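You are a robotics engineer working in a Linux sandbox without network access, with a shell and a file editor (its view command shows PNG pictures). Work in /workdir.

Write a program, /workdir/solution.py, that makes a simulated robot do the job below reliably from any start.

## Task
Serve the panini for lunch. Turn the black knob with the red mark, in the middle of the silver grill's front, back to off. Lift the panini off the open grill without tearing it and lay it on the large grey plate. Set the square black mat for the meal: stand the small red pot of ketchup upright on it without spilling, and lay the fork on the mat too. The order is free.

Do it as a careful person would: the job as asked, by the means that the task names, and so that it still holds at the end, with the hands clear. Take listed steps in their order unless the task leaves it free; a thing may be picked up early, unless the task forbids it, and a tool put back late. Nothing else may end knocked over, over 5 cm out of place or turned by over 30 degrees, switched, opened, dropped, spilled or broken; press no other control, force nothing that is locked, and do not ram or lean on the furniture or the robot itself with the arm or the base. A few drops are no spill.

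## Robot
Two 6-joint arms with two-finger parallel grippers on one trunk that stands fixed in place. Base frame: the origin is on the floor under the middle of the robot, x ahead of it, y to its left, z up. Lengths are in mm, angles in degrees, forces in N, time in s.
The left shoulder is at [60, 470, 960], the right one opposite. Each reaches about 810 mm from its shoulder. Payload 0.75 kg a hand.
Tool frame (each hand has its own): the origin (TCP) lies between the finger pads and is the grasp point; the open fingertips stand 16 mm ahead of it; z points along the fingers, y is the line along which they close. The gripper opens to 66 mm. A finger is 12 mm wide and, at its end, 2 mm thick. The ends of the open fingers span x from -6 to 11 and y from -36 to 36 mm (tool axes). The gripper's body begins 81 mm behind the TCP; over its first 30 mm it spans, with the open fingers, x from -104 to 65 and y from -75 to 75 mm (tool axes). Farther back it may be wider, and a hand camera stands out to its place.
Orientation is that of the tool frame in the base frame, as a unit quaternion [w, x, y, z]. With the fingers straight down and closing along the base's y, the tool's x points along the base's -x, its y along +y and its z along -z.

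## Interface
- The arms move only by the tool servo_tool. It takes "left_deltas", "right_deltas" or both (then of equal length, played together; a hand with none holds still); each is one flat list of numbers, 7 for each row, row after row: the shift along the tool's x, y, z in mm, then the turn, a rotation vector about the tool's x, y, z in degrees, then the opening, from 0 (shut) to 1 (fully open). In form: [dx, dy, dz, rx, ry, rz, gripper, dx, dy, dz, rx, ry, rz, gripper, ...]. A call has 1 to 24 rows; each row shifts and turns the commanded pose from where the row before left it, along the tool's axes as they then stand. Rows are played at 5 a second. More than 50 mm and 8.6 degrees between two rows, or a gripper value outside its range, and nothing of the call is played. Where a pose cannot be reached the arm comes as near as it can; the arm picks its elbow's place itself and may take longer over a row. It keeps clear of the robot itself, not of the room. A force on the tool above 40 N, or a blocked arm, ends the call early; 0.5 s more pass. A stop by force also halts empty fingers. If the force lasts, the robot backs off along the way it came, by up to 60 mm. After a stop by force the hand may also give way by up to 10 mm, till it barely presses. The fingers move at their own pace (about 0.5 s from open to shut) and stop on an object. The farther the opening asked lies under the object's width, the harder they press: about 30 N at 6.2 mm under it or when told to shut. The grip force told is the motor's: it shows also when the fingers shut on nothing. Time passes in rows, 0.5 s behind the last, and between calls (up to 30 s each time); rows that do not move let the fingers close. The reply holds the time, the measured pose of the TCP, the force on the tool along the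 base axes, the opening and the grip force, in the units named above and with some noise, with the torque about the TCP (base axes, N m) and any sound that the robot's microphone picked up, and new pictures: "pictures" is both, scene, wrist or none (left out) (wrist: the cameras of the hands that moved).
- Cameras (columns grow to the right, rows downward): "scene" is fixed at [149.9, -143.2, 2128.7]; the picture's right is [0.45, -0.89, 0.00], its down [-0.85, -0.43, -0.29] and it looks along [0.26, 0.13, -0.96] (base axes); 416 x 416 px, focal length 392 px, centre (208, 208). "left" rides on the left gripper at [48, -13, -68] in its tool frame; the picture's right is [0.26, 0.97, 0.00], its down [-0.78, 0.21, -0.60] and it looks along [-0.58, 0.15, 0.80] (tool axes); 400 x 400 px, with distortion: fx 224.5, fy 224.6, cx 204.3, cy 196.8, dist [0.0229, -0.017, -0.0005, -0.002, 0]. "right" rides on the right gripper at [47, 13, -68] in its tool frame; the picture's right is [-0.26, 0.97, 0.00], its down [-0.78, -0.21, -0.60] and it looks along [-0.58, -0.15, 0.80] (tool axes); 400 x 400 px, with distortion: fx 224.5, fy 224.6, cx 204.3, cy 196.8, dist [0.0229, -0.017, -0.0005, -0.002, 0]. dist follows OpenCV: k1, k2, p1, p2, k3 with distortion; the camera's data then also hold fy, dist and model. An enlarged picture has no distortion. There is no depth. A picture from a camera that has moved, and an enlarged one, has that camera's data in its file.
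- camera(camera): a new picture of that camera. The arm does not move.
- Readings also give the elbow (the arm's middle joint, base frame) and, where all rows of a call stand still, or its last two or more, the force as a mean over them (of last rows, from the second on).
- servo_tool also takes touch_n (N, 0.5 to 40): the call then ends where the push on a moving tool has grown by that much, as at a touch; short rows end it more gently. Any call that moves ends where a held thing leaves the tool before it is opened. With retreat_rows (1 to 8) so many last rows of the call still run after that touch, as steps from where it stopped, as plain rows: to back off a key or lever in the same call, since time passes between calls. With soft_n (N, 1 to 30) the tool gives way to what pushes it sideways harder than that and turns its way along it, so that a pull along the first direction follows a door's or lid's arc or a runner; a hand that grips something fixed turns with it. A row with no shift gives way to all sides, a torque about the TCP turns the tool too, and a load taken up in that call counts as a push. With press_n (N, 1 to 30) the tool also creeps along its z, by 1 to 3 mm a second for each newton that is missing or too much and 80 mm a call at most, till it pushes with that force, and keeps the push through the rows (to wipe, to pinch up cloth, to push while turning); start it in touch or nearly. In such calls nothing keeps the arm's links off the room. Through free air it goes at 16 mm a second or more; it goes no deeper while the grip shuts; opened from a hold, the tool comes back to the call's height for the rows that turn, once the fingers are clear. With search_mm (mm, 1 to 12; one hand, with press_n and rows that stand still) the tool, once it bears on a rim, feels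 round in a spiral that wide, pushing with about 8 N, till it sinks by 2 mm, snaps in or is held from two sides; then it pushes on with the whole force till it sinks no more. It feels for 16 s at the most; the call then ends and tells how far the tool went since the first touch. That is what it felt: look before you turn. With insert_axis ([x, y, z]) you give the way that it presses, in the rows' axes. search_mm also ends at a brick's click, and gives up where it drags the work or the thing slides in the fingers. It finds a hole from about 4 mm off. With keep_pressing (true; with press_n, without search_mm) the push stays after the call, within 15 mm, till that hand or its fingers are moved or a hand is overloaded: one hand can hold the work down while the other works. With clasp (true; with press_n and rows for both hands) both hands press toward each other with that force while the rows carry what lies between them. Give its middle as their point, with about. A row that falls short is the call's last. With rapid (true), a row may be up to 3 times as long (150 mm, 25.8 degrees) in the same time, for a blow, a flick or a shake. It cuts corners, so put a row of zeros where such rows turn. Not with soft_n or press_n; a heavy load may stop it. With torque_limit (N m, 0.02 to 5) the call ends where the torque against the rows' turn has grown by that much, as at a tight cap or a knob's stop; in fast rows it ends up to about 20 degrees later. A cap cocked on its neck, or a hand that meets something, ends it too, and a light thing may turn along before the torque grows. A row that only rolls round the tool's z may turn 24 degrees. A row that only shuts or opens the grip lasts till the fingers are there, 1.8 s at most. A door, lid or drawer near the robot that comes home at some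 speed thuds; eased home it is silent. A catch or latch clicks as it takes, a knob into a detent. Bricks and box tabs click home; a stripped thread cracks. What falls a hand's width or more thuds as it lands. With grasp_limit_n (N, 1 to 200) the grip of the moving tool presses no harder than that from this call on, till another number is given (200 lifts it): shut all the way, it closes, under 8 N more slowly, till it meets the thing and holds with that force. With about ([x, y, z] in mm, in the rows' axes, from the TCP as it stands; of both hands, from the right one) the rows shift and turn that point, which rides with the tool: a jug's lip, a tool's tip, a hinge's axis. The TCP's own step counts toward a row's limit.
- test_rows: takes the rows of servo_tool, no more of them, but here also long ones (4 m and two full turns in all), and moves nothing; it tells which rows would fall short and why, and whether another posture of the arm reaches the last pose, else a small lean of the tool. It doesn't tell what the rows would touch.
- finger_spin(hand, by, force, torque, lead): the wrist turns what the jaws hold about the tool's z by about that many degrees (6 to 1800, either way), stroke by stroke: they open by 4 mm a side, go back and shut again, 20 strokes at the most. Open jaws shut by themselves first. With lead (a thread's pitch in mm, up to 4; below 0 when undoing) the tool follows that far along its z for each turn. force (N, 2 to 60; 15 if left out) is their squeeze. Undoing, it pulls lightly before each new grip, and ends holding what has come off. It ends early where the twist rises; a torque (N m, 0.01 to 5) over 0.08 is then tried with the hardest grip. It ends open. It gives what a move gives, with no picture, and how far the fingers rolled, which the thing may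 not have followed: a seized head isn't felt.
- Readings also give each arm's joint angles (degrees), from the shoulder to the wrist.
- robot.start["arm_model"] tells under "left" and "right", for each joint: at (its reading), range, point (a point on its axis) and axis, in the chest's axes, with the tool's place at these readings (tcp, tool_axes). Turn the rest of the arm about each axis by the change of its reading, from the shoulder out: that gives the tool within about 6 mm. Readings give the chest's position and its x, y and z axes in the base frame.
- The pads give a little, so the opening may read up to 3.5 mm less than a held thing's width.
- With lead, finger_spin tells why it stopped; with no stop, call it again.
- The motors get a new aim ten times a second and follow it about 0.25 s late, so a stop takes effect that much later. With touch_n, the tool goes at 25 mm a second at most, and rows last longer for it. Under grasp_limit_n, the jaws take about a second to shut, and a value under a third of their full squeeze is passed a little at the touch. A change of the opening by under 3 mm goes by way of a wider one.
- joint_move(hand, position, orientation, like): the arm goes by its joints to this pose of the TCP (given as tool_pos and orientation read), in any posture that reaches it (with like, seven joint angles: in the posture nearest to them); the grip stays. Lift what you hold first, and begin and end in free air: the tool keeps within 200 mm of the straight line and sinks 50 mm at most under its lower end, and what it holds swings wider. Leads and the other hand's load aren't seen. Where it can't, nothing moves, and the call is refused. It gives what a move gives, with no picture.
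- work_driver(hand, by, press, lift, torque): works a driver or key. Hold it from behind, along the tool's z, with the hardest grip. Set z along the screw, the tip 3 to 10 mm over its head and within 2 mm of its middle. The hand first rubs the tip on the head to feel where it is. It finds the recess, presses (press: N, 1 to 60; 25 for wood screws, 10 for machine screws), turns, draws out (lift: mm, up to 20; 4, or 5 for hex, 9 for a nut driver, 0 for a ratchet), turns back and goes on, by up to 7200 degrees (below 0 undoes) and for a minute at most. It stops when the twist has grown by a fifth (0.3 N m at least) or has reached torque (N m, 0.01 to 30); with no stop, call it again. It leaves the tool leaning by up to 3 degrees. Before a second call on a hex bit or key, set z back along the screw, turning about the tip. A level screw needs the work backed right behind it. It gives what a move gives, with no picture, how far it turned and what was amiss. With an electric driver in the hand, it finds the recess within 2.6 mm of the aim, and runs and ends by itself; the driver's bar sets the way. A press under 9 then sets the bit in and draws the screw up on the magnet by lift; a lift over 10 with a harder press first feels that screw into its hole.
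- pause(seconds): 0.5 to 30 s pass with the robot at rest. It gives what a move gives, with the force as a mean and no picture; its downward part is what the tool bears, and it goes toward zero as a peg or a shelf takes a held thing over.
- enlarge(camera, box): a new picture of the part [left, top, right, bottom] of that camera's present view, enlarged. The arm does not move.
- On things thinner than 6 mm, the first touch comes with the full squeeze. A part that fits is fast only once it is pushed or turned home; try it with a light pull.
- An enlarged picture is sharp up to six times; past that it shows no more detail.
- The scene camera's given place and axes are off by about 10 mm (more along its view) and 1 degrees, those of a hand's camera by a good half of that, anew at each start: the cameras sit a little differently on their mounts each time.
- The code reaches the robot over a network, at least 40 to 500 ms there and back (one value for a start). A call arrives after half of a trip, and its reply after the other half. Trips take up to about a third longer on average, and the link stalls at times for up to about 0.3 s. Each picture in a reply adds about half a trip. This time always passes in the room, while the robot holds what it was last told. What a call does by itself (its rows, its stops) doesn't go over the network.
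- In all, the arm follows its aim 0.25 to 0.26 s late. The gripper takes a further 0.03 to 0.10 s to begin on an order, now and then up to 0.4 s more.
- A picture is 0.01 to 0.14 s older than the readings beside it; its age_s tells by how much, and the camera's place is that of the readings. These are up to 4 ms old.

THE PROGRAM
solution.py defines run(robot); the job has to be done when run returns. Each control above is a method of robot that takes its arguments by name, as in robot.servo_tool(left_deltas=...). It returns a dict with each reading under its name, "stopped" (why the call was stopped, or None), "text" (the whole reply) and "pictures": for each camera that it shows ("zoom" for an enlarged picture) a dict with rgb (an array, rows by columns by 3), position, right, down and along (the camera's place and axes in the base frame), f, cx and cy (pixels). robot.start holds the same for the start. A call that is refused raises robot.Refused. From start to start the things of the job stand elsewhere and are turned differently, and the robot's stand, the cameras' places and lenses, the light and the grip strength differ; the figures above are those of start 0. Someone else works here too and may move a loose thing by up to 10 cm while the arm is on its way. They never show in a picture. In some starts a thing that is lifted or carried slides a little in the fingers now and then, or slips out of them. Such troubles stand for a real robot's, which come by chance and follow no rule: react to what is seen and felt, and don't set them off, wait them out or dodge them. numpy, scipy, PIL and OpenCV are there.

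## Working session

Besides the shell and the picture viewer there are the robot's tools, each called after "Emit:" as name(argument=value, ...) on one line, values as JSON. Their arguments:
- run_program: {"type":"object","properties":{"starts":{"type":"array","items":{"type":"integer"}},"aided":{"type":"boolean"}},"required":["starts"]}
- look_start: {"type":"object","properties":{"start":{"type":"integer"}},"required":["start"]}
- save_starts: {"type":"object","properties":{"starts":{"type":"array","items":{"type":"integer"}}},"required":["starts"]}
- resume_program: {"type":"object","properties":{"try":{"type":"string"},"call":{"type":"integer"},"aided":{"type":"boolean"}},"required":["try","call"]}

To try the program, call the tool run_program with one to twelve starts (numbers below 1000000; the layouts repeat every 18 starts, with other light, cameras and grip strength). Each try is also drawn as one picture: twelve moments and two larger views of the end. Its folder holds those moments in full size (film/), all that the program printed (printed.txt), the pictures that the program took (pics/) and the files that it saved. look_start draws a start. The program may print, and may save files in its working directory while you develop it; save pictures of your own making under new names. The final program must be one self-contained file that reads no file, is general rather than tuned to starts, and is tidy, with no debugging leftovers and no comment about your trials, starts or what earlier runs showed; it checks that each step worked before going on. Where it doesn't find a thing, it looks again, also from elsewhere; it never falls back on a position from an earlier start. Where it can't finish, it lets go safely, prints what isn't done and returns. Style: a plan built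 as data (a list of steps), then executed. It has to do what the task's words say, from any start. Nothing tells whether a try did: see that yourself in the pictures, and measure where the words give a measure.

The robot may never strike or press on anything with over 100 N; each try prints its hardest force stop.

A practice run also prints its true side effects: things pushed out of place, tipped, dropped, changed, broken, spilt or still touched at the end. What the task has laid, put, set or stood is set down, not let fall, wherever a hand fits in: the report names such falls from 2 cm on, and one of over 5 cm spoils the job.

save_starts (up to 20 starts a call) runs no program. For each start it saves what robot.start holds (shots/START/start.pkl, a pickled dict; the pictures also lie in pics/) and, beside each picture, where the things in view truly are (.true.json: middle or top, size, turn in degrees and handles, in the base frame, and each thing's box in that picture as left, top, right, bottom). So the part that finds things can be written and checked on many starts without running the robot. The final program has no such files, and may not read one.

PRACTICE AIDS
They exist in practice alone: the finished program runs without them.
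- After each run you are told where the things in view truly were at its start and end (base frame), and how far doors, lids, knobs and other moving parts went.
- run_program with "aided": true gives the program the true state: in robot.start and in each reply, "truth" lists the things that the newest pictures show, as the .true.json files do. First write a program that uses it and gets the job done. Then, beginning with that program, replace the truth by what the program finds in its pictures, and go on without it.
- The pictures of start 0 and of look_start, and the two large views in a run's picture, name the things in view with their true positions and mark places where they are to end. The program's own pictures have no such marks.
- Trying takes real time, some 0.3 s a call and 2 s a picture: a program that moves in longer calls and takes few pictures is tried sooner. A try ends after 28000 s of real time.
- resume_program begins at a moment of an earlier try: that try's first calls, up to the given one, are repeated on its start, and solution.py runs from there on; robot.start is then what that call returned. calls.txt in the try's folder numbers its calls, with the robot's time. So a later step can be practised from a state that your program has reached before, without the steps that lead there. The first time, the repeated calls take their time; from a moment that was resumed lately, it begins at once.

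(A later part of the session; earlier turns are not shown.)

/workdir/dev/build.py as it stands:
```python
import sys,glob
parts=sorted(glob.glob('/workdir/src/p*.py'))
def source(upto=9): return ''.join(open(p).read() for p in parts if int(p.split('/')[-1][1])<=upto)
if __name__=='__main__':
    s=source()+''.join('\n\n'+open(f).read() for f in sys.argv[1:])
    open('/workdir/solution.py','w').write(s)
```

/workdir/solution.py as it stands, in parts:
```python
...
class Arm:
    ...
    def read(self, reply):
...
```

```bash
cd /workdir; cat src/p7_grill.py src/p8_mat.py src/p9_plan.py
```

```text
# ---------------------------------------------------------------- the knob

KNOB_OUT = PANEL_AXES[:, 2]


def knob_pose(grill, angle, back=0.0):
    """The pads on the knob's bar, the hand leaning in from above, turned clockwise about the knob's axis."""
    axes = axes_of(grill) @ turn(-angle * KNOB_OUT) @ attitude(0, 48)
    yaw, tilt, roll = Rotation.from_matrix(axes).as_euler("ZYZ", degrees=True)
    place = placed(KNOB + (15 + back) * KNOB_OUT, grill) - axes @ [2.5, 0, 9]
    return tool_pose(place, yaw, tilt - 90, roll)


def face_grill(kitchen, arm):
    """Measures the grill from afar and then from in front of its knob."""
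    arm.overlook(placed([-80, 0, -20], kitchen.grill.pose), 250)
    kitchen.measure(arm, kitchen.grill, 70)
    arm.travel(vantage(knob_pose(kitchen.grill.pose, 0), 130))
    kitchen.measure(arm, kitchen.grill, 40)


def read_knob(kitchen, arm):
    """Looks at the knob from close by; its red mark tells how far it is turned clockwise from off."""
    arm.move(vantage(knob_pose(kitchen.grill.pose, 0), 55), grip=1.0)
    view = arm.view()
    grill = kitchen.measure(arm, kitchen.grill, 25, view)
    angles = np.arange(-40.0, 130.0)
    marks = np.array([9, 11, 13])[:, None, None] * heading(angles + 90) + [-0.6, 0, 17.7]
    pixels = view.pixels(placed(KNOB + marks @ PANEL_AXES.T, grill.pose), grill.offsets)
    red = sample(redness(view.rgb), pixels).mean(0)
    red -= np.median(red)
    if red.max() < 0.08:
        raise Trouble("the knob's red mark is not in view")
    kitchen.knob_angle = np.average(angles, weights=(red - red.max() / 2).clip(0))


def knob_is_off(kitchen):
    return kitchen.knob_angle is not None and kitchen.knob_angle < 3.5


def turn_knob_off(kitchen):
    """In strokes, since the hand cannot swing down to the counter: first by the bar's ends, then by its faces."""
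    kitchen.need(kitchen.grill)
    arm = kitchen.use(kitchen.nearest_arm(kitchen.grill.pose))
    face_grill(kitchen, arm)
    read_knob(kitchen, arm)
    for _ in range(5):
        if knob_is_off(kitchen):
            break
        angle, grill = kitchen.knob_angle, kitchen.grill.pose
        first, last, gap = (angle - 90, -52, 62) if angle > 52 else (angle, -3, 46)
        arm.move(knob_pose(grill, first, back=35), grip=gap / FULL_OPENING)
        arm.move(knob_pose(grill, first), pace=10)
        arm.set_grip(0.0, grasp_limit_n=14)
        if arm.opening > 2:
            stroke = [knob_pose(grill, part) for part in np.linspace(first, last, 14)]
            arm.follow(stroke, [0.0] * len(stroke))
        arm.set_grip(min(arm.opening + 20, FULL_OPENING) / FULL_OPENING)
        arm.move(backed(arm.pose, 35), pace=15)
        read_knob(kitchen, arm)
    arm.move(backed(arm.pose, 60))


# ---------------------------------------------------------------- the panini

def look_at_plate(kitchen, arm):
    """Measures the plate and tells whether the panini lies on it."""
    arm.overlook(kitchen.plate.pose, 260)
    view = arm.view()
    kitchen.measure(arm, kitchen.plate, 140, view)
    return bool(kitchen.see_from_hand(arm, kitchen.panini, view, kitchen.plate.pose, 60))


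def look_at_panini(kitchen, arm):
    """Its place in the grill's frame, and how far its middle lies behind the grill's front edge."""
    from_close_by = kitchen.grill.pose, arm.offsets, arm.doubt
    front = np.r_[placed([-75, -30, 0], kitchen.grill.pose), 0, 0, 0]
    arm.overlook(front, 250)
    view = arm.view()
    kitchen.measure(arm, kitchen.grill, 50, view, least=0.4)
    if not kitchen.see_from_hand(arm, kitchen.panini, view, front, 150):
        raise Trouble("the panini is not to be seen on the grill")
    middle = relative(kitchen.panini.pose, kitchen.grill.pose)
    kitchen.grill.pose, arm.offsets, arm.doubt = from_close_by
    return middle, middle[0] + GRILL_HALF[0]


def draw_forward(kitchen, arm, middle, distance, depth):
    """Draws the panini toward the front edge with two fingertips, since it is wider than the jaws open."""
    start = placed(middle + [-12, 0, 56 - depth], kitchen.grill.pose)
    poses = np.array([tool_pose(start, bearing(start - arm.shoulder), pitch) for pitch in (42, 38, 35)])
    press = poses[arm.strain(poses).clip(0.9).argmin()]
    end = shifted(press, -distance * heading(kitchen.grill.pose[3]))
    arm.move(shifted(backed(press, 30), 20 * UP), grip=0.5)
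    arm.move(press, pace=10)
    arm.move(end, pace=5)
    arm.move(shifted(end, 40 * UP), pace=15)


def pinch_pose(kitchen, arm, middle):
    """One finger under the end that juts out, just short of the grill's edge, and one over it."""
    grill = kitchen.grill.pose
    slant = np.clip(bearing(placed(middle, grill) - arm.shoulder) - grill[3] - 30, -30, -20)
    tip = middle - (middle[0] + GRILL_HALF[0] + 6) / np.cos(np.radians(slant)) * heading(slant)
    return tool_pose(placed(tip - 10 * heading(slant) + 25 * UP, grill), grill[3] + slant, 10, -90)


def lay_pose(kitchen, arm, held):
    """Where the hand lets go of the panini, whose middle lies at held from it; it follows the fingers a little."""
    plate = kitchen.plate.pose
    yaw = bearing(plate[:3] - arm.shoulder) - 30
    return tool_pose(plate[:3] - turn([0, 0, yaw]) @ (held - [30, 0, 0]) + 40 * UP, yaw, 35, -90)


def panini_is_served(kitchen):
    if kitchen.panini.in_scene is not None and kitchen.plate.in_scene is not None:
        return flat_distance(kitchen.panini.in_scene, kitchen.plate.in_scene) < 70
    kitchen.need(kitchen.plate)
    return look_at_plate(kitchen, kitchen.use(kitchen.nearest_arm(kitchen.plate.pose)))


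def serve_panini(kitchen):
    kitchen.need(kitchen.grill, kitchen.plate)
    arm = kitchen.use(kitchen.nearest_arm(kitchen.grill.pose))
    look_at_plate(kitchen, arm)
    face_grill(kitchen, arm)
    middle, behind = look_at_panini(kitchen, arm)
    for depth in (11, 11, 13, 15, 17):
        if behind < 34:
            break
        draw_forward(kitchen, arm, middle, min(behind - 11, 82), depth)
        middle, behind = look_at_panini(kitchen, arm)
    if behind > 40:
        raise Trouble("the panini does not come to the grill's edge")

    pinch = pinch_pose(kitchen, arm, middle)
    arm.move(tool_pose(pinch[:3] + [-95, 15, 65], pinch[3], 30, -45), shifted(backed(pinch, 75), -22 * UP))
    kitchen.see_from_hand(arm, kitchen.grill, arm.view(), kitchen.grill.pose, 24, within=3, least=0.6)
    pinch = pinch_pose(kitchen, arm, middle)
    arm.move(backed(pinch, 55))
    for _ in range(4):
        arm.move(pinch, pace=10)
        arm.set_grip(0.0, grasp_limit_n=6)
        if arm.opening < 42:
            break
        arm.set_grip(1.0)
        pinch = backed(pinch, 6)
    if not 12 < arm.opening < 42:
        raise Trouble("the fingers have not got the panini")
    held = turn([0, 0, -pinch[3]]) @ (placed(middle, kitchen.grill.pose) - pinch[:3]) * [1, 1, 0]
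    lifted = shifted(pinch, 45 * UP)
    arm.move(lifted, pace=10)
    kitchen.check_on(kitchen.plate)
    over = raised(lay_pose(kitchen, arm, held), lifted[2] - 30)
    arm.move(shifted(lifted, -110 * heading(kitchen.grill.pose[3])), over, pace=20)
    for _ in range(2):
        kitchen.check_on(kitchen.plate)
        lay = lay_pose(kitchen, arm, held)
        arm.move(shifted(lay, 55 * UP), pace=15)
    arm.move(lay, pace=8)

    upper_finger = attitude(*lay[3:])[:, 1] * np.sign(attitude(*lay[3:])[2, 1])
    opened = shifted(lay, (FULL_OPENING - arm.opening) / 2 * upper_finger)
    arm.move(opened, pace=4, grip=1.0)
    out = shifted(opened, -28 * heading(lay[3]))
    arm.move(out, shifted(out, 14 * UP - 32 * heading(lay[3])), pace=7)
    arm.move(shifted(arm.pose, 70 * UP - 10 * heading(lay[3])), pace=20)


# ---------------------------------------------------------------- the pot and the fork

@dataclass
class Hold:
    """A way to take a thing: the tool's pose in the thing's frame."""
    place: np.ndarray
    yaw: float
    pitch: float

    def at(self, arm, poses):
        """The arm's poses for these poses of the thing."""
        x, y, z = self.place
        yaws = poses[..., 3]
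        places = poses[..., :3] + x * heading(yaws) + y * heading(yaws + 90) + z * UP
        azimuths = bearing(places - arm.shoulder)
        angles = np.broadcast_arrays(azimuths + wrap(yaws + self.yaw - azimuths), self.pitch, 0)
        return np.concatenate([places, np.stack(angles, -1)], -1)


def hold(pads, yaw, pitch):
    return Hold(pads - attitude(yaw, pitch) @ [2.5, 0, 9], yaw, pitch)


def pot_holds():
    """By the wall, one finger inside and well over the ketchup."""
    return [hold(42 * heading(yaw + side) + 34 * UP, yaw, pitch)
            for yaw in range(0, 360, 20) for side in (-90, 90) for pitch in (80, 70, 60, 52)]


def fork_holds():
    """Across the handle near the middle, the fingertips down on the counter."""
    return [hold([-14, 0, 7 * np.sin(np.radians(pitch)) + 5 * np.cos(np.radians(pitch)) - 1], yaw, pitch)
            for yaw in (0, 180) for pitch in (85, 75, 65, 57, 50)]


def awkwardness(kitchen, arm, thing, poses):
    """How hard it is for an arm to be at these poses; its camera, under the wrist, must clear the things."""
    strain = arm.strain(poses)
    pitch = np.radians(poses[..., 4:5])
    camera = poses[..., :3] + (75 * np.sin(pitch) - 65 * np.cos(pitch)) * UP - 90 * heading(poses[..., 3])
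    bumps = [(other.gap(camera[..., None, :], np.array([45])) < 0) & (camera[..., 2] < COUNTER + other.top + 12)
             for other in obstacles(kitchen, thing)]
    return strain + 10 * (strain - 0.9).clip(0) + 5 * np.sum(bumps, 0)


def obstacles(kitchen, thing):
    return [other for other in (kitchen.grill, kitchen.plate, kitchen.pot, kitchen.fork)
            if other is not thing and other.pose is not None]


def carrying_height(kitchen, thing, spots):
    """How far to lift a thing so that it clears what lies along its way to these spots."""
    start = thing.pose[:4]
    ends = np.c_[spots[:, :3], start[3] + wrap(spots[:, 3] - start[3])]
    middles, radii = thing.footprint(np.linspace(start, ends, 12))
    tops = np.full(len(spots), 8)
    for other in obstacles(kitchen, thing):
        gaps = other.gap(middles, radii)
        tops = np.maximum(tops, (gaps.min(0) < np.minimum(gaps[0] - 3, 25)) * (other.top + 6))
    return tops + 20


def free_spots(kitchen, thing):
    """Poses for a thing on the mat and their cost: clear of the edges and the other thing, squarely if it can be."""
    mat = kitchen.mat.pose
    x, y, yaw = np.mgrid[-100:101:12.5, -100:101:12.5, 0:360:15].reshape(3, -1)
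    spots = np.c_[placed(np.c_[x, y, 0 * x], mat), mat[3] + yaw]
    middles, radii = thing.footprint(spots)
    margins = [margin_on_mat(mat, middles, radii)] + [other.gap(middles, radii) for other in obstacles(kitchen, thing)]
    costs = 8 * np.exp(-np.array(margins).clip(-99) / 14).sum(0)
    if thing is kitchen.fork:       # it leaves the pot a way to the middle
        way = np.linspace(mat, mat if kitchen.pot.pose is None else kitchen.pot.pose, 8)
        costs += 0.4 * (yaw % 90 != 0) + 1.5 * np.exp(-flat_distance(middles[..., None, :], way).min((-1, -2)) / 40)
    spots, costs = spots[costs < 6], costs[costs < 6]
    return spots, costs + carrying_height(kitchen, thing, spots) / 25


def best_release(kitchen, arm, thing, grip, spots):
    poses, costs = spots
    releases = grip.at(arm, poses)
    costs = costs + awkwardness(kitchen, arm, thing, releases)
    costs += np.abs(releases[:, 3] - grip.at(arm, thing.pose)[3]) / 300
    return costs.min(), releases[costs.argmin()], poses[costs.argmin()]


def best_hold(kitchen, thing, holds, arms):
    spots = free_spots(kitchen, thing)
    if not len(spots[0]):
        raise Trouble(f"there is no room for the {thing.name} on the mat")
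    options = []
    for arm, grip in itertools.product(arms, holds):
        grasp = grip.at(arm, thing.pose)
        cost = awkwardness(kitchen, arm, thing, grasp) + (90 - grip.pitch) / 50
        cost += abs(grasp[3] - bearing(grasp[:3] - arm.shoulder)) / 200
        cost += 5 * (arm.strain(vantage(grasp, 115)) - 1).clip(0)
        if cost < 4:
            options.append((cost + best_release(kitchen, arm, thing, grip, spots)[0], arm, grip))
    if not options:
        thing.doubted = thing.in_scene
        raise Trouble(f"the {thing.name} is out of reach")
    return min(options, key=lambda option: option[0])[1:]


def close_in(kitchen, arm, thing, holds):
    """Comes nearer look by look, to make sure that the thing is still there; gives the hold to use."""
    setback = thing.shape.radius / 3
    arm.overlook(shifted(thing.pose, -setback * heading(bearing(thing.pose[:3] - arm.shoulder))), 210)
    if not kitchen.see_from_hand(arm, thing, arm.view(), thing.pose, 120, within=50):
        thing.doubted = thing.in_scene
        raise Trouble(f"the {thing.name} is not where it was seen")
    _, grip = best_hold(kitchen, thing, holds, [arm])
    for distance in (115, 55):
        before, grasp = thing.pose, grip.at(arm, thing.pose)
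        arm.travel(vantage(shifted(grasp, -setback * heading(grasp[3])), distance))
        kitchen.measure(arm, thing, 20, within=10, least=0.3)
        if thing is kitchen.fork:   # from close by its ends are not well seen
            thing.pose[:3] -= relative(thing.pose, before)[0] * heading(before[3])
    if flat_distance(thing.pose, before) > 10 or abs(thing.pose[3] - before[3]) > 6:
        raise Trouble(f"the {thing.name} has been moved")
    return grip


def put_on_mat(kitchen, thing, holds, gap):
    kitchen.hunt(kitchen.pot if thing is kitchen.fork else kitchen.fork)
    kitchen.need(kitchen.mat, thing)
    arm = kitchen.use(best_hold(kitchen, thing, holds, kitchen.arms)[0])
    if kitchen.mat.measured_by is not arm:
        arm.overlook(kitchen.mat.pose, 280)
        kitchen.measure(arm, kitchen.mat, 140, within=40)
    for other in (kitchen.pot, kitchen.fork):
        if other.in_scene is not None and kitchen.mat.in_scene is not None:
            other.pose = shifted(other.in_scene, kitchen.mat.pose[:3] - kitchen.mat.in_scene[:3])
    grip = close_in(kitchen, arm, thing, holds)
    grasp = grip.at(arm, thing.pose)
    arm.move(backed(grasp, 40), pace=20, grip=gap / FULL_OPENING)
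    arm.move(grasp, pace=8)
    eased = 0 * UP
    if thing is kitchen.fork:       # off the counter, on which the fingertips would catch
        eased = (arm.place[2] + 1 - grasp[2]) * UP
        arm.move(shifted(grasp, eased))
    arm.set_grip(0.0, grasp_limit_n=200)
    if not 1.5 < arm.opening < 20:
        raise Trouble(f"the fingers have not got the {thing.name}")

    for _ in range(2):
        kitchen.check_on(kitchen.mat)
        _, release, spot = best_release(kitchen, arm, thing, grip, free_spots(kitchen, thing))
        z = grasp[2] + carrying_height(kitchen, thing, spot[None])[0]
        arm.move(raised(arm.pose, z), pace=8)
        arm.move(raised(release, z), pace=15)
    arm.move(shifted(release, eased - UP), pace=6)
    arm.set_grip((arm.opening + 18) / FULL_OPENING)
    arm.move(backed(arm.pose, 45), pace=12)
    arm.move(shifted(arm.pose, 50 * UP))


def is_on_mat(kitchen, thing):
    pose, mat = thing.in_scene, kitchen.mat.in_scene
    if pose is None or mat is None:
        kitchen.need(thing, kitchen.mat)
        pose, mat = thing.pose, kitchen.mat.pose
    discs = thing.footprint(pose)
    atop_fork = thing is kitchen.pot and kitchen.fork.pose is not None and kitchen.fork.gap(*discs) < -8
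    return margin_on_mat(mat, *discs) > 3 and not atop_fork


# ---------------------------------------------------------------- the plan

@dataclass
class Step:
    name: str
    act: Callable
    is_done: Callable


PLAN = [
    Step("turn the grill's knob to off", turn_knob_off, knob_is_off),
    Step("lay the panini on the plate", serve_panini, panini_is_served),
    Step("lay the fork on the mat",
         lambda kitchen: put_on_mat(kitchen, kitchen.fork, fork_holds(), gap=44),
         lambda kitchen: is_on_mat(kitchen, kitchen.fork)),
    Step("stand the pot of ketchup on the mat",
         lambda kitchen: put_on_mat(kitchen, kitchen.pot, pot_holds(), gap=36),
         lambda kitchen: is_on_mat(kitchen, kitchen.pot)),
]
TRIES = 4


def let_go(arm):
    """Sets down what the hand may hold, opens it and draws it clear."""
    if arm.pose[2] >= CLEAR and arm.grip > 0:
        return
    if arm.grip == 0 and arm.opening > 1.5:
        arm.attempt(raised(arm.pose, COUNTER + 15), pace=5, touch_n=8)
    arm.set_grip(max(arm.grip, min((arm.opening + 20) / FULL_OPENING, 1.0)))
    arm.attempt(backed(arm.pose, 50), pace=12)
    arm.attempt(raised(arm.pose, max(arm.pose[2], CLEAR)), pace=20)


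def carry_out(step, kitchen):
    """Looks, acts and looks again till the step is done or the tries are spent; tells whether it is done."""
    for tries_left in range(TRIES, -1, -1):
        try:
            kitchen.survey()
            if step.is_done(kitchen):
                return True
            if tries_left:
                step.act(kitchen)
        except (Trouble, kitchen.robot.Refused) as trouble:
            print(f"{step.name}: {trouble}")
            for arm in kitchen.arms:
                let_go(arm)
    return False


def run(robot):
    kitchen = Kitchen(robot)
    done = {}
    for step in PLAN * 2:   # the second round sees to it that all still holds
        done[step.name] = carry_out(step, kitchen)
    undone = [name for name, is_done in done.items() if not is_done]
    print("Not done: " + "; ".join(undone) if undone else "The panini is served.")
```

```bash
cd /workdir; python dev/build.py dev/debug.py; python -c "import ast;ast.parse(open('solution.py').read())"; cat dev/sumlog.py
```

```text
import sys,glob,re
for d in sorted(glob.glob(f'/workdir/runs/{sys.argv[1]}_*'),key=lambda s:int(s.split('start')[1])):
    L=open(d+'/log.txt').read().split('\n'); out=[]
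    prev=0
    for l in L:
        if 'KNOB' in l: out.append('K%s'%round(float(l.split()[-1])))
        elif m:=re.search(r'(\w+):\d+ \[.*off \[(.*?)\] w ([\d.]+)/(\d+)',l):
            shut=m[4]=='0'
            if shut and not prev: out.append('%s:%s'%(m[1][:1],m[3]))
            if not shut and prev and abs(float(lastw)-float(firstw))>1.5: out[-1]+='>'+lastw
            if shut and not prev: firstw=m[3]
            if m[1]=='draw_forward' and m[4]=='33' and 'draw' not in last: out.append('d')
            prev=shut; lastw=m[3]; last=m[1]
        elif m:=re.search(r'SEE#(\d+) (\w+) (\w+) ([\d.]+)',l):
            if not(m[2]=="PANINI" and float(m[4])<0.4) and float(m[4])<(0.6 if m[3]=='hand' else 0.7): out.append('[#%s %s %s %s]'%(m[1],m[2][:7],m[3][0],m[4]))
        elif 'STOP' in l: out.append('STOP@'+l.split()[0])
        elif 'SOUND' in l: out.append('SOUND@'+l.split()[0]+l[15:60])
        elif 'PRINT' in l and 'served' not in l: out.append('!'+l.split(':',1)[1][:45]+'!')
    print(d.split('start')[1],' '.join(out))
```

Emit:
run_program(starts=[94,97,105,106,89,90,91,92,93,95,96,98])

```text
start 94: the program ran to its end; ended at 236 s after 172 calls; force stops 0; side effects: none; picture: runs/030_start94/film.png
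truly, at the start (base frame, mm): function dial middle [622.0, -248.0, 957.0], turned to 80.5 degrees (shut 0.0, open 80.0); panini middle [718.0, -318.0, 1024.0]; dinner plate middle [398.0, -157.0, 922.0], turned 81.0 degrees; ramekin middle [348.0, 227.0, 933.0], turned -179.0 degrees; table mat top [560.0, 230.0, 916.0], turned -90.0 degrees; fork middle [418.0, 490.0, 921.0], turned -77.0 degrees; heat dial middle [622.0, -320.0, 956.0], turned to 216.0 degrees (shut 0.0, open 216.0); plastic board middle [500.0, 750.0, 915.0], turned 0.0 degrees; top right drawer unit drawer middle [492.0, -490.0, 778.0], slid to 0.0 (shut 0.0, open 475.0); table mat middle [560.0, 230.0, 913.0], turned -90.0 degrees
truly, at the end (base frame, mm): function dial middle [622.0, -248.0, 957.0], turned to -0.4 degrees (shut 0.0, open 80.0); panini middle [383.0, -158.0, 936.0]; dinner plate middle [398.0, -157.0, 922.0], turned 81.0 degrees; ramekin middle [518.0, 192.0, 939.0], turned -176.0 degrees; table mat top [560.0, 230.0, 916.0], turned -90.0 degrees; fork middle [552.0, 316.0, 927.0], turned -1.0 degrees; plastic board middle [500.0, 750.0, 915.0], turned 0.0 degrees
truly, parts that move: function dial turns from 0 (shut) to 80 (open) degrees: 80.5 at the start, -0.5 to 80.5 on the way, -0.4 at the end; heat dial turns from 0 (shut) to 216 (open) degrees: 216 at the start, 216 to 216 on the way, 216 at the end; top right drawer unit drawer slides from 0 (shut) to 475 (open) mm: 0 at the start, 0 to 0 on the way, 0 at the end; drip drawer slides from 0 (shut) to 95 (open) mm: 0 at the start, 0 to 0 on the way, 0 at the end; upper grill plate turns from 0 (shut) to 21 (open) degrees: 3.7 at the start, 2.9 to 3.7 on the way, 2.9 at the end; grill lid turns from 0 (shut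) to 90 (open) degrees: 90 at the start, 90 to 90 on the way, 90 at the end; kettle switch turns from 0 (shut) to 14 (open) degrees: 0 at the start, 0 to 0 on the way, 0 at the end; microwave power dial turns from 0 (shut) to 180 (open) degrees: 180 at the start, 180 to 180 on the way, 180 at the end
The panini is served.

start 97: the program ran to its end; ended at 226 s after 171 calls; force stops 0; side effects: none; picture: runs/030_start97/film.png
truly, at the start (base frame, mm): function dial middle [622.0, -298.0, 957.0], turned to 80.5 degrees (shut 0.0, open 80.0); panini middle [718.0, -368.0, 1024.0]; dinner plate middle [375.0, -228.0, 922.0], turned -1.0 degrees; ramekin middle [300.0, 90.0, 933.0], turned -2.0 degrees; table mat top [560.0, 180.0, 916.0], turned -90.0 degrees; fork middle [512.0, 461.0, 921.0], turned 126.0 degrees; plastic board middle [500.0, 700.0, 915.0], turned 0.0 degrees
truly, at the end (base frame, mm): function dial middle [622.0, -298.0, 957.0], turned to -0.3 degrees (shut 0.0, open 80.0); panini middle [389.0, -226.0, 936.0]; dinner plate middle [375.0, -228.0, 922.0], turned -1.0 degrees; ramekin middle [539.0, 150.0, 939.0], turned -1.0 degrees; table mat top [560.0, 180.0, 916.0], turned -90.0 degrees; fork middle [549.0, 273.0, 927.0], turned -179.0 degrees; plastic board middle [500.0, 700.0, 915.0], turned 0.0 degrees
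truly, parts that move: function dial turns from 0 (shut) to 80 (open) degrees: 80.5 at the start, -2.3 to 80.5 on the way, -0.3 at the end; heat dial turns from 0 (shut) to 216 (open) degrees: 216 at the start, 216 to 216 on the way, 216 at the end; drip drawer slides from 0 (shut) to 95 (open) mm: 0 at the start, 0 to 0 on the way, 0 at the end; upper grill plate turns from 0 (shut) to 21 (open) degrees: 3.7 at the start, 2.9 to 3.7 on the way, 2.9 at the end; grill lid turns from 0 (shut) to 90 (open) degrees: 90 at the start, 90 to 90 on the way, 90 at the end; top right drawer unit drawer slides from 0 (shut) to 475 (open) mm: 0 at the start, 0 to 0 on the way, 0 at the end; middle cabinet drawer slides from 0 (shut) to 475 (open) mm: 0 at the start, 0 to 0 on the way, 0 at the end; microwave power dial turns from 0 (shut) to 180 (open) degrees: 180 at the start, 180 to 180 on the way, 180 at the end
The panini is served.

start 105: the program ran to its end; ended at 234 s after 174 calls; force stops 0; side effects: none; picture: runs/030_start105/film.png
truly, at the start (base frame, mm): function dial middle [672.0, -449.0, 957.0], turned to 80.5 degrees (shut 0.0, open 80.0); panini middle [768.0, -518.0, 1024.0]; dinner plate middle [475.0, -406.0, 922.0], turned 32.0 degrees; ramekin middle [369.0, -130.0, 933.0], turned -144.0 degrees; table mat top [626.0, -10.0, 916.0], turned 6.0 degrees; fork middle [423.0, 286.0, 921.0], turned -143.0 degrees; plastic board middle [550.0, 550.0, 915.0], turned 0.0 degrees
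truly, at the end (base frame, mm): function dial middle [672.0, -449.0, 957.0], turned to -0.5 degrees (shut 0.0, open 80.0); panini middle [447.0, -406.0, 937.0]; dinner plate middle [475.0, -406.0, 922.0], turned 32.0 degrees; ramekin middle [581.0, -67.0, 939.0], turned -143.0 degrees; table mat top [626.0, -10.0, 916.0], turned 6.0 degrees; fork middle [605.0, 80.0, 927.0], turned -176.0 degrees
truly, parts that move: function dial turns from 0 (shut) to 80 (open) degrees: 80.5 at the start, -0.6 to 80.5 on the way, -0.5 at the end; heat dial turns from 0 (shut) to 216 (open) degrees: 216 at the start, 216 to 216 on the way, 216 at the end; drip drawer slides from 0 (shut) to 95 (open) mm: 0 at the start, 0 to 0 on the way, 0 at the end; upper grill plate turns from 0 (shut) to 21 (open) degrees: 3.7 at the start, 2.8 to 3.7 on the way, 2.8 at the end; grill lid turns from 0 (shut) to 90 (open) degrees: 90 at the start, 90 to 90 on the way, 90 at the end; kettle switch turns from 0 (shut) to 14 (open) degrees: 0 at the start, 0 to 0 on the way, 0 at the end; microwave power dial turns from 0 (shut) to 180 (open) degrees: 180 at the start, 180 to 180 on the way, 180 at the end; microwave timer dial turns from 0 (shut) to 300 (open) degrees: 0 at the start, 0 to 0 on the way, 0 at the end
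The panini is served.

start 106: the program ran to its end; ended at 276 s after 172 calls; force stops 0; side effects: none; picture: runs/030_start106/film.png
truly, at the start (base frame, mm): function dial middle [622.0, -298.0, 957.0], turned to 80.5 degrees (shut 0.0, open 80.0); panini middle [718.0, -368.0, 1024.0]; dinner plate middle [418.0, -143.0, 922.0], turned -95.0 degrees; ramekin middle [335.0, 216.0, 933.0], turned 56.0 degrees; table mat top [560.0, 180.0, 916.0], turned -90.0 degrees; fork middle [496.0, 460.0, 921.0], turned -93.0 degrees; plastic board middle [500.0, 700.0, 915.0], turned 0.0 degrees; heat dial middle [622.0, -370.0, 956.0], turned to 216.0 degrees (shut 0.0, open 216.0); top right drawer unit drawer middle [492.0, -540.0, 778.0], slid to 0.0 (shut 0.0, open 475.0); left cabinet drawer middle [492.0, 605.0, 778.0], slid to 0.0 (shut 0.0, open 475.0)
truly, at the end (base frame, mm): function dial middle [622.0, -298.0, 957.0], turned to -0.8 degrees (shut 0.0, open 80.0); panini middle [444.0, -103.0, 937.0]; dinner plate middle [462.0, -101.0, 922.0], turned -94.0 degrees; ramekin middle [528.0, 138.0, 939.0], turned 60.0 degrees; table mat top [560.0, 180.0, 916.0], turned -90.0 degrees; fork middle [561.0, 257.0, 927.0], turned 178.0 degrees; plastic board middle [500.0, 700.0, 915.0], turned 0.0 degrees
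truly, parts that move: function dial turns from 0 (shut) to 80 (open) degrees: 80.5 at the start, -1.1 to 80.5 on the way, -0.8 at the end; heat dial turns from 0 (shut) to 216 (open) degrees: 216 at the start, 216 to 216 on the way, 216 at the end; top right drawer unit drawer slides from 0 (shut) to 475 (open) mm: 0 at the start, 0 to 0 on the way, 0 at the end; left cabinet drawer slides from 0 (shut) to 475 (open) mm: 0 at the start, 0 to 0 on the way, 0 at the end; drip drawer slides from 0 (shut) to 95 (open) mm: 0 at the start, 0 to 0 on the way, 0 at the end; upper grill plate turns from 0 (shut) to 21 (open) degrees: 3.7 at the start, 2.9 to 3.7 on the way, 2.9 at the end; grill lid turns from 0 (shut) to 90 (open) degrees: 90 at the start, 90 to 90 on the way, 90 at the end; kettle switch turns from 0 (shut) to 14 (open) degrees: 0 at the start, 0 to 0 on the way, 0 at the end
The panini is served.

start 89: the program ran to its end; ended at 236 s after 171 calls; force stops 0; side effects: none; picture: runs/030_start89/film.png
truly, at the start (base frame, mm): function dial middle [622.0, -349.0, 957.0], turned to 80.5 degrees (shut 0.0, open 80.0); panini middle [718.0, -418.0, 1024.0]; dinner plate middle [400.0, -248.0, 922.0], turned 135.0 degrees; ramekin middle [336.0, 125.0, 933.0], turned 120.0 degrees; table mat top [572.0, 139.0, 916.0], turned 89.0 degrees; fork middle [500.0, 344.0, 921.0], turned 164.0 degrees; plastic board middle [500.0, 650.0, 915.0], turned 0.0 degrees
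truly, at the end (base frame, mm): function dial middle [622.0, -349.0, 957.0], turned to -0.8 degrees (shut 0.0, open 80.0); panini middle [377.0, -254.0, 937.0]; dinner plate middle [400.0, -248.0, 922.0], turned 135.0 degrees; ramekin middle [530.0, 98.0, 939.0], turned 121.0 degrees; table mat top [572.0, 139.0, 916.0], turned 89.0 degrees; fork middle [573.0, 221.0, 927.0], turned 179.0 degrees; plastic board middle [500.0, 650.0, 915.0], turned 0.0 degrees
truly, parts that move: function dial turns from 0 (shut) to 80 (open) degrees: 80.5 at the start, -1 to 80.5 on the way, -0.8 at the end; heat dial turns from 0 (shut) to 216 (open) degrees: 216 at the start, 216 to 216 on the way, 216 at the end; drip drawer slides from 0 (shut) to 95 (open) mm: 0 at the start, 0 to 0 on the way, 0 at the end; upper grill plate turns from 0 (shut) to 21 (open) degrees: 3.7 at the start, 2.9 to 3.7 on the way, 2.9 at the end; grill lid turns from 0 (shut) to 90 (open) degrees: 90 at the start, 90 to 90 on the way, 90 at the end; top right drawer unit drawer slides from 0 (shut) to 475 (open) mm: 0 at the start, 0 to 0 on the way, 0 at the end; middle cabinet drawer slides from 0 (shut) to 475 (open) mm: 0 at the start, 0 to 0 on the way, 0 at the end; second right drawer unit drawer slides from 0 (shut) to 475 (open) mm: 0 at the start, 0 to 0 on the way, 0 at the end
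The panini is served.

start 90: the program ran to its end; ended at 208 s after 171 calls; force stops 0; side effects: none; picture: runs/030_start90/film.png
truly, at the start (base frame, mm): function dial middle [672.0, -298.0, 957.0], turned to 80.5 degrees (shut 0.0, open 80.0); panini middle [768.0, -368.0, 1024.0]; dinner plate middle [439.0, -227.0, 922.0], turned -101.0 degrees; ramekin middle [348.0, 83.0, 933.0], turned 9.0 degrees; table mat top [571.0, 156.0, 916.0], turned -90.0 degrees; fork middle [532.0, 470.0, 921.0], turned 38.0 degrees; plastic board middle [550.0, 700.0, 915.0], turned 0.0 degrees
truly, at the end (base frame, mm): function dial middle [672.0, -298.0, 957.0], turned to -0.6 degrees (shut 0.0, open 80.0); panini middle [414.0, -224.0, 939.0]; dinner plate middle [439.0, -227.0, 922.0], turned -101.0 degrees; ramekin middle [523.0, 121.0, 939.0], turned 10.0 degrees; table mat top [571.0, 156.0, 916.0], turned -90.0 degrees; fork middle [579.0, 241.0, 927.0], turned 0.0 degrees; plastic board middle [550.0, 700.0, 915.0], turned 0.0 degrees
truly, parts that move: function dial turns from 0 (shut) to 80 (open) degrees: 80.5 at the start, -1.5 to 80.5 on the way, -0.6 at the end; heat dial turns from 0 (shut) to 216 (open) degrees: 216 at the start, 216 to 216 on the way, 216 at the end; drip drawer slides from 0 (shut) to 95 (open) mm: 0 at the start, 0 to 0 on the way, 0 at the end; upper grill plate turns from 0 (shut) to 21 (open) degrees: 3.7 at the start, 2.9 to 3.7 on the way, 2.9 at the end; top right drawer unit drawer slides from 0 (shut) to 475 (open) mm: 0 at the start, 0 to 0 on the way, 0 at the end; grill lid turns from 0 (shut) to 90 (open) degrees: 90 at the start, 90 to 90 on the way, 90 at the end; middle cabinet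 drawer slides from 0 (shut) to 475 (open) mm: 0 at the start, 0 to 0 on the way, 0 at the end; second right drawer unit drawer slides from 0 (shut) to 475 (open) mm: 0 at the start, 0 to 0 on the way, 0 at the end
The panini is served.

start 91: the program ran to its end; ended at 217 s after 171 calls; force stops 0; side effects: none; picture: runs/030_start91/film.png
truly, at the start (base frame, mm): function dial middle [622.0, -348.0, 957.0], turned to 80.5 degrees (shut 0.0, open 80.0); panini middle [718.0, -418.0, 1024.0]; dinner plate middle [430.0, -187.0, 922.0], turned -175.0 degrees; ramekin middle [377.0, 177.0, 933.0], turned -178.0 degrees; table mat top [618.0, 229.0, 916.0], turned 179.0 degrees; fork middle [344.0, 428.0, 921.0], turned 154.0 degrees; plastic board middle [500.0, 650.0, 915.0], turned 0.0 degrees; heat dial middle [622.0, -420.0, 956.0], turned to 216.0 degrees (shut 0.0, open 216.0); left cabinet drawer middle [492.0, 555.0, 778.0], slid to 0.0 (shut 0.0, open 475.0); top right drawer unit drawer middle [492.0, -590.0, 778.0], slid to 0.0 (shut 0.0, open 475.0)
truly, at the end (base frame, mm): function dial middle [622.0, -348.0, 957.0], turned to -0.6 degrees (shut 0.0, open 80.0); panini middle [428.0, -282.0, 936.0]; dinner plate middle [416.0, -283.0, 922.0], turned -175.0 degrees; ramekin middle [565.0, 182.0, 939.0], turned -175.0 degrees; fork middle [615.0, 304.0, 927.0], turned 178.0 degrees; plastic board middle [500.0, 650.0, 915.0], turned 0.0 degrees
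truly, parts that move: function dial turns from 0 (shut) to 80 (open) degrees: 80.5 at the start, -0.7 to 80.5 on the way, -0.6 at the end; heat dial turns from 0 (shut) to 216 (open) degrees: 216 at the start, 216 to 216 on the way, 216 at the end; left cabinet drawer slides from 0 (shut) to 475 (open) mm: 0 at the start, 0 to 0 on the way, 0 at the end; top right drawer unit drawer slides from 0 (shut) to 475 (open) mm: 0 at the start, 0 to 0 on the way, 0 at the end; drip drawer slides from 0 (shut) to 95 (open) mm: 0 at the start, 0 to 0 on the way, 0 at the end; upper grill plate turns from 0 (shut) to 21 (open) degrees: 3.7 at the start, 2.8 to 3.7 on the way, 2.8 at the end; grill lid turns from 0 (shut) to 90 (open) degrees: 90 at the start, 90 to 90 on the way, 90 at the end; middle cabinet drawer slides from 0 (shut) to 475 (open) mm: 0 at the start, 0 to 0 on the way, 0 at the end
The panini is served.

start 92: the program ran to its end; ended at 206 s after 171 calls; force stops 0; side effects: none; picture: runs/030_start92/film.png
truly, at the start (base frame, mm): function dial middle [622.0, -399.0, 957.0], turned to 80.5 degrees (shut 0.0, open 80.0); panini middle [718.0, -468.0, 1024.0]; dinner plate middle [381.0, -282.0, 922.0], turned 80.0 degrees; ramekin middle [332.0, 108.0, 933.0], turned 122.0 degrees; table mat top [560.0, 80.0, 916.0], turned -90.0 degrees; fork middle [500.0, 320.0, 921.0], turned 180.0 degrees; plastic board middle [500.0, 600.0, 915.0], turned 0.0 degrees
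truly, at the end (base frame, mm): function dial middle [622.0, -399.0, 957.0], turned to -0.5 degrees (shut 0.0, open 80.0); panini middle [344.0, -283.0, 941.0]; dinner plate middle [381.0, -282.0, 922.0], turned 80.0 degrees; ramekin middle [525.0, 57.0, 939.0], turned 110.0 degrees; table mat top [560.0, 80.0, 916.0], turned -90.0 degrees; fork middle [559.0, 173.0, 927.0], turned 180.0 degrees; plastic board middle [500.0, 600.0, 915.0], turned 0.0 degrees
truly, parts that move: function dial turns from 0 (shut) to 80 (open) degrees: 80.5 at the start, -0.6 to 80.5 on the way, -0.5 at the end; heat dial turns from 0 (shut) to 216 (open) degrees: 216 at the start, 216 to 216 on the way, 216 at the end; upper grill plate turns from 0 (shut) to 21 (open) degrees: 3.7 at the start, 2.9 to 3.7 on the way, 2.9 at the end; grill lid turns from 0 (shut) to 90 (open) degrees: 90 at the start, 90 to 90 on the way, 90 at the end; kettle switch turns from 0 (shut) to 14 (open) degrees: 0 at the start, 0 to 0 on the way, 0 at the end; microwave power dial turns from 0 (shut) to 180 (open) degrees: 180 at the start, 180 to 180 on the way, 180 at the end; microwave timer dial turns from 0 (shut) to 300 (open) degrees: 0 at the start, 0 to 0 on the way, 0 at the end; microwave door turns from 0 (shut) to 100 (open) degrees: 0 at the start, 0 to 0 on the way, 0 at the end
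The panini is served.

start 93: the program ran to its end; ended at 300 s after 171 calls; force stops 0; side effects: none; picture: runs/030_start93/film.png
truly, at the start (base frame, mm): function dial middle [622.0, -298.0, 957.0], turned to 80.5 degrees (shut 0.0, open 80.0); panini middle [718.0, -368.0, 1024.0]; dinner plate middle [394.0, -169.0, 922.0], turned 84.0 degrees; ramekin middle [320.0, 214.0, 933.0], turned -1.0 degrees; table mat top [586.0, 177.0, 916.0], turned 4.0 degrees; fork middle [500.0, 475.0, 921.0], turned 37.0 degrees; plastic board middle [500.0, 700.0, 915.0], turned 0.0 degrees; heat dial middle [622.0, -370.0, 956.0], turned to 216.0 degrees (shut 0.0, open 216.0); top right drawer unit drawer middle [492.0, -540.0, 778.0], slid to 0.0 (shut 0.0, open 475.0); left cabinet drawer middle [492.0, 605.0, 778.0], slid to 0.0 (shut 0.0, open 475.0)
truly, at the end (base frame, mm): function dial middle [622.0, -298.0, 957.0], turned to -0.5 degrees (shut 0.0, open 80.0); panini middle [370.0, -173.0, 938.0]; dinner plate middle [394.0, -169.0, 922.0], turned 84.0 degrees; ramekin middle [523.0, 95.0, 939.0], turned 9.0 degrees; table mat top [586.0, 177.0, 916.0], turned 4.0 degrees; fork middle [580.0, 235.0, 927.0], turned 4.0 degrees; plastic board middle [500.0, 700.0, 915.0], turned 0.0 degrees
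truly, parts that move: function dial turns from 0 (shut) to 80 (open) degrees: 80.5 at the start, -0.6 to 80.5 on the way, -0.5 at the end; heat dial turns from 0 (shut) to 216 (open) degrees: 216 at the start, 216 to 216 on the way, 216 at the end; top right drawer unit drawer slides from 0 (shut) to 475 (open) mm: 0 at the start, 0 to 0 on the way, 0 at the end; left cabinet drawer slides from 0 (shut) to 475 (open) mm: 0 at the start, 0 to 0 on the way, 0 at the end; drip drawer slides from 0 (shut) to 95 (open) mm: 0 at the start, 0 to 0 on the way, 0 at the end; upper grill plate turns from 0 (shut) to 21 (open) degrees: 3.7 at the start, 2.8 to 3.7 on the way, 2.8 at the end; grill lid turns from 0 (shut) to 90 (open) degrees: 90 at the start, 90 to 90 on the way, 90 at the end; kettle switch turns from 0 (shut) to 14 (open) degrees: 0 at the start, 0 to 0 on the way, 0 at the end
The panini is served.

start 95: the program ran to its end; ended at 229 s after 171 calls; force stops 0; side effects: none; picture: runs/030_start95/film.png
truly, at the start (base frame, mm): function dial middle [622.0, -248.0, 957.0], turned to 80.5 degrees (shut 0.0, open 80.0); panini middle [718.0, -318.0, 1024.0]; dinner plate middle [422.0, -96.0, 922.0], turned -81.0 degrees; ramekin middle [336.0, 273.0, 933.0], turned 131.0 degrees; table mat top [610.0, 266.0, 916.0], turned 8.0 degrees; fork middle [353.0, 528.0, 921.0], turned -150.0 degrees; heat dial middle [622.0, -320.0, 956.0], turned to 216.0 degrees (shut 0.0, open 216.0); top right drawer unit drawer middle [492.0, -490.0, 778.0], slid to 0.0 (shut 0.0, open 475.0)
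truly, at the end (base frame, mm): function dial middle [622.0, -248.0, 957.0], turned to -0.7 degrees (shut 0.0, open 80.0); panini middle [460.0, -165.0, 936.0]; dinner plate middle [457.0, -175.0, 922.0], turned -76.0 degrees; ramekin middle [579.0, 227.0, 939.0], turned 131.0 degrees; table mat top [610.0, 266.0, 916.0], turned 8.0 degrees; fork middle [595.0, 343.0, 927.0], turned -173.0 degrees; plastic board middle [500.0, 750.0, 915.0], turned 0.0 degrees
truly, parts that move: function dial turns from 0 (shut) to 80 (open) degrees: 80.5 at the start, -1.3 to 80.5 on the way, -0.7 at the end; heat dial turns from 0 (shut) to 216 (open) degrees: 216 at the start, 216 to 216 on the way, 216 at the end; top right drawer unit drawer slides from 0 (shut) to 475 (open) mm: 0 at the start, 0 to 0 on the way, 0 at the end; drip drawer slides from 0 (shut) to 95 (open) mm: 0 at the start, 0 to 0 on the way, 0 at the end; upper grill plate turns from 0 (shut) to 21 (open) degrees: 3.7 at the start, 2.9 to 3.7 on the way, 2.9 at the end; grill lid turns from 0 (shut) to 90 (open) degrees: 90 at the start, 90 to 90 on the way, 90 at the end; middle cabinet drawer slides from 0 (shut) to 475 (open) mm: 0 at the start, 0 to 0 on the way, 0 at the end; kettle switch turns from 0 (shut) to 14 (open) degrees: 0 at the start, 0 to 0 on the way, 0 at the end
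The panini is served.

start 96: the program ran to its end; ended at 300 s after 171 calls; force stops 0; side effects: none; picture: runs/030_start96/film.png
truly, at the start (base frame, mm): function dial middle [622.0, -248.0, 957.0], turned to 80.5 degrees (shut 0.0, open 80.0); panini middle [718.0, -318.0, 1024.0]; dinner plate middle [420.0, -164.0, 922.0], turned -93.0 degrees; ramekin middle [301.0, 265.0, 933.0], turned 166.0 degrees; table mat top [571.0, 258.0, 916.0], turned -159.0 degrees; fork middle [494.0, 529.0, 921.0], turned 178.0 degrees; heat dial middle [622.0, -320.0, 956.0], turned to 216.0 degrees (shut 0.0, open 216.0); table mat middle [571.0, 258.0, 913.0], turned -159.0 degrees; plastic board middle [500.0, 750.0, 915.0], turned 0.0 degrees; top right drawer unit drawer middle [492.0, -490.0, 778.0], slid to 0.0 (shut 0.0, open 475.0)
truly, at the end (base frame, mm): function dial middle [622.0, -248.0, 957.0], turned to -0.4 degrees (shut 0.0, open 80.0); panini middle [433.0, -167.0, 936.0]; dinner plate middle [420.0, -164.0, 922.0], turned -93.0 degrees; ramekin middle [534.0, 208.0, 939.0], turned 177.0 degrees; table mat top [571.0, 258.0, 916.0], turned -159.0 degrees; fork middle [537.0, 337.0, 927.0], turned -159.0 degrees; plastic board middle [500.0, 750.0, 915.0], turned 0.0 degrees
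truly, parts that move: function dial turns from 0 (shut) to 80 (open) degrees: 80.5 at the start, -0.5 to 80.5 on the way, -0.4 at the end; heat dial turns from 0 (shut) to 216 (open) degrees: 216 at the start, 216 to 216 on the way, 216 at the end; top right drawer unit drawer slides from 0 (shut) to 475 (open) mm: 0 at the start, 0 to 0 on the way, 0 at the end; drip drawer slides from 0 (shut) to 95 (open) mm: 0 at the start, 0 to 0 on the way, 0 at the end; upper grill plate turns from 0 (shut) to 21 (open) degrees: 3.7 at the start, 2.8 to 3.7 on the way, 2.8 at the end; grill lid turns from 0 (shut) to 90 (open) degrees: 90 at the start, 90 to 90 on the way, 90 at the end; kettle switch turns from 0 (shut) to 14 (open) degrees: 0 at the start, 0 to 0 on the way, 0 at the end; microwave power dial turns from 0 (shut) to 180 (open) degrees: 180 at the start, 180 to 180 on the way, 180 at the end
The panini is served.

start 98: the program ran to its end; ended at 270 s after 171 calls; force stops 0; side effects: none; picture: runs/030_start98/film.png
truly, at the start (base frame, mm): function dial middle [622.0, -299.0, 957.0], turned to 80.5 degrees (shut 0.0, open 80.0); panini middle [718.0, -368.0, 1024.0]; dinner plate middle [400.0, -247.0, 922.0], turned 21.0 degrees; ramekin middle [301.0, 88.0, 933.0], turned 6.0 degrees; table mat top [584.0, 133.0, 916.0], turned -2.0 degrees; fork middle [420.0, 410.0, 921.0], turned 33.0 degrees; plastic board middle [500.0, 700.0, 915.0], turned 0.0 degrees
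truly, at the end (base frame, mm): function dial middle [622.0, -299.0, 957.0], turned to -0.8 degrees (shut 0.0, open 80.0); panini middle [416.0, -246.0, 936.0]; dinner plate middle [400.0, -247.0, 922.0], turned 21.0 degrees; ramekin middle [534.0, 101.0, 939.0], turned 14.0 degrees; table mat top [584.0, 133.0, 916.0], turned -2.0 degrees; fork middle [581.0, 210.0, 927.0], turned -2.0 degrees; plastic board middle [500.0, 700.0, 915.0], turned 0.0 degrees
truly, parts that move: function dial turns from 0 (shut) to 80 (open) degrees: 80.5 at the start, -1 to 80.5 on the way, -0.8 at the end; heat dial turns from 0 (shut) to 216 (open) degrees: 216 at the start, 216 to 216 on the way, 216 at the end; drip drawer slides from 0 (shut) to 95 (open) mm: 0 at the start, 0 to 0 on the way, 0 at the end; upper grill plate turns from 0 (shut) to 21 (open) degrees: 3.7 at the start, 2.9 to 3.7 on the way, 2.9 at the end; grill lid turns from 0 (shut) to 90 (open) degrees: 90 at the start, 90 to 90 on the way, 90 at the end; top right drawer unit drawer slides from 0 (shut) to 475 (open) mm: 0 at the start, 0 to 0 on the way, 0 at the end; middle cabinet drawer slides from 0 (shut) to 475 (open) mm: 0 at the start, 0 to 0 on the way, 0 at the end; kettle switch turns from 0 (shut) to 14 (open) degrees: 0 at the start, 0 to 0 on the way, 0 at the end
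The panini is served.
```

```bash
cd /workdir; cp solution.py good_030_debug.py; python dev/sumlog.py 030
```

```text
89 K80 t:35.6 K38 t:8.1 K0 d s:33.2>30.5 p:7.0 p:4.4
90 K80 t:35.8 K38 t:8.5 K1 d s:34.2>31.8 p:7.5 p:5.9
91 K79 t:35.8 K38 t:8.7 K-1 d [#26 GRILL_F h 0.51] s:32.3 p:7.5 p:5.7
92 K79 t:35.8 K37 t:8.3 K0 d [#26 GRILL_F h 0.32] s:35.2>33.2 p:7.1 p:6.0
93 [#5 POT s 0.68] K79 t:35.9 K38 t:8.3 K0 [#16 POT s 0.68] d s:32.7>30.0 [#33 POT s 0.68] p:7.4 p:5.8
94 K80 t:36.0 K37 t:8.4 K0 d s:33.1 p:6.5 p:6.0
95 K80 t:35.9 K37 t:8.3 K0 d s:34.5>31.7 p:7.3 p:5.1
96 K80 t:35.6 K36 t:8.6 K0 d s:32.0>29.2 p:7.0 p:5.0
97 K81 t:35.8 K38 t:8.3 K1 d s:32.4 p:7.5 p:5.6
98 K81 t:36.0 K42 t:8.7 K0 d s:34.0>32.2 p:6.8 p:6.4
105 K80 t:35.9 K40 t:8.3 K-1 d s:33.6 p:6.0 p:5.9
106 K81 t:35.3 K38 t:8.6 K0 d s:34.2>32.6 [#36 FORK h 0.58] p:7.0 p:6.5
```

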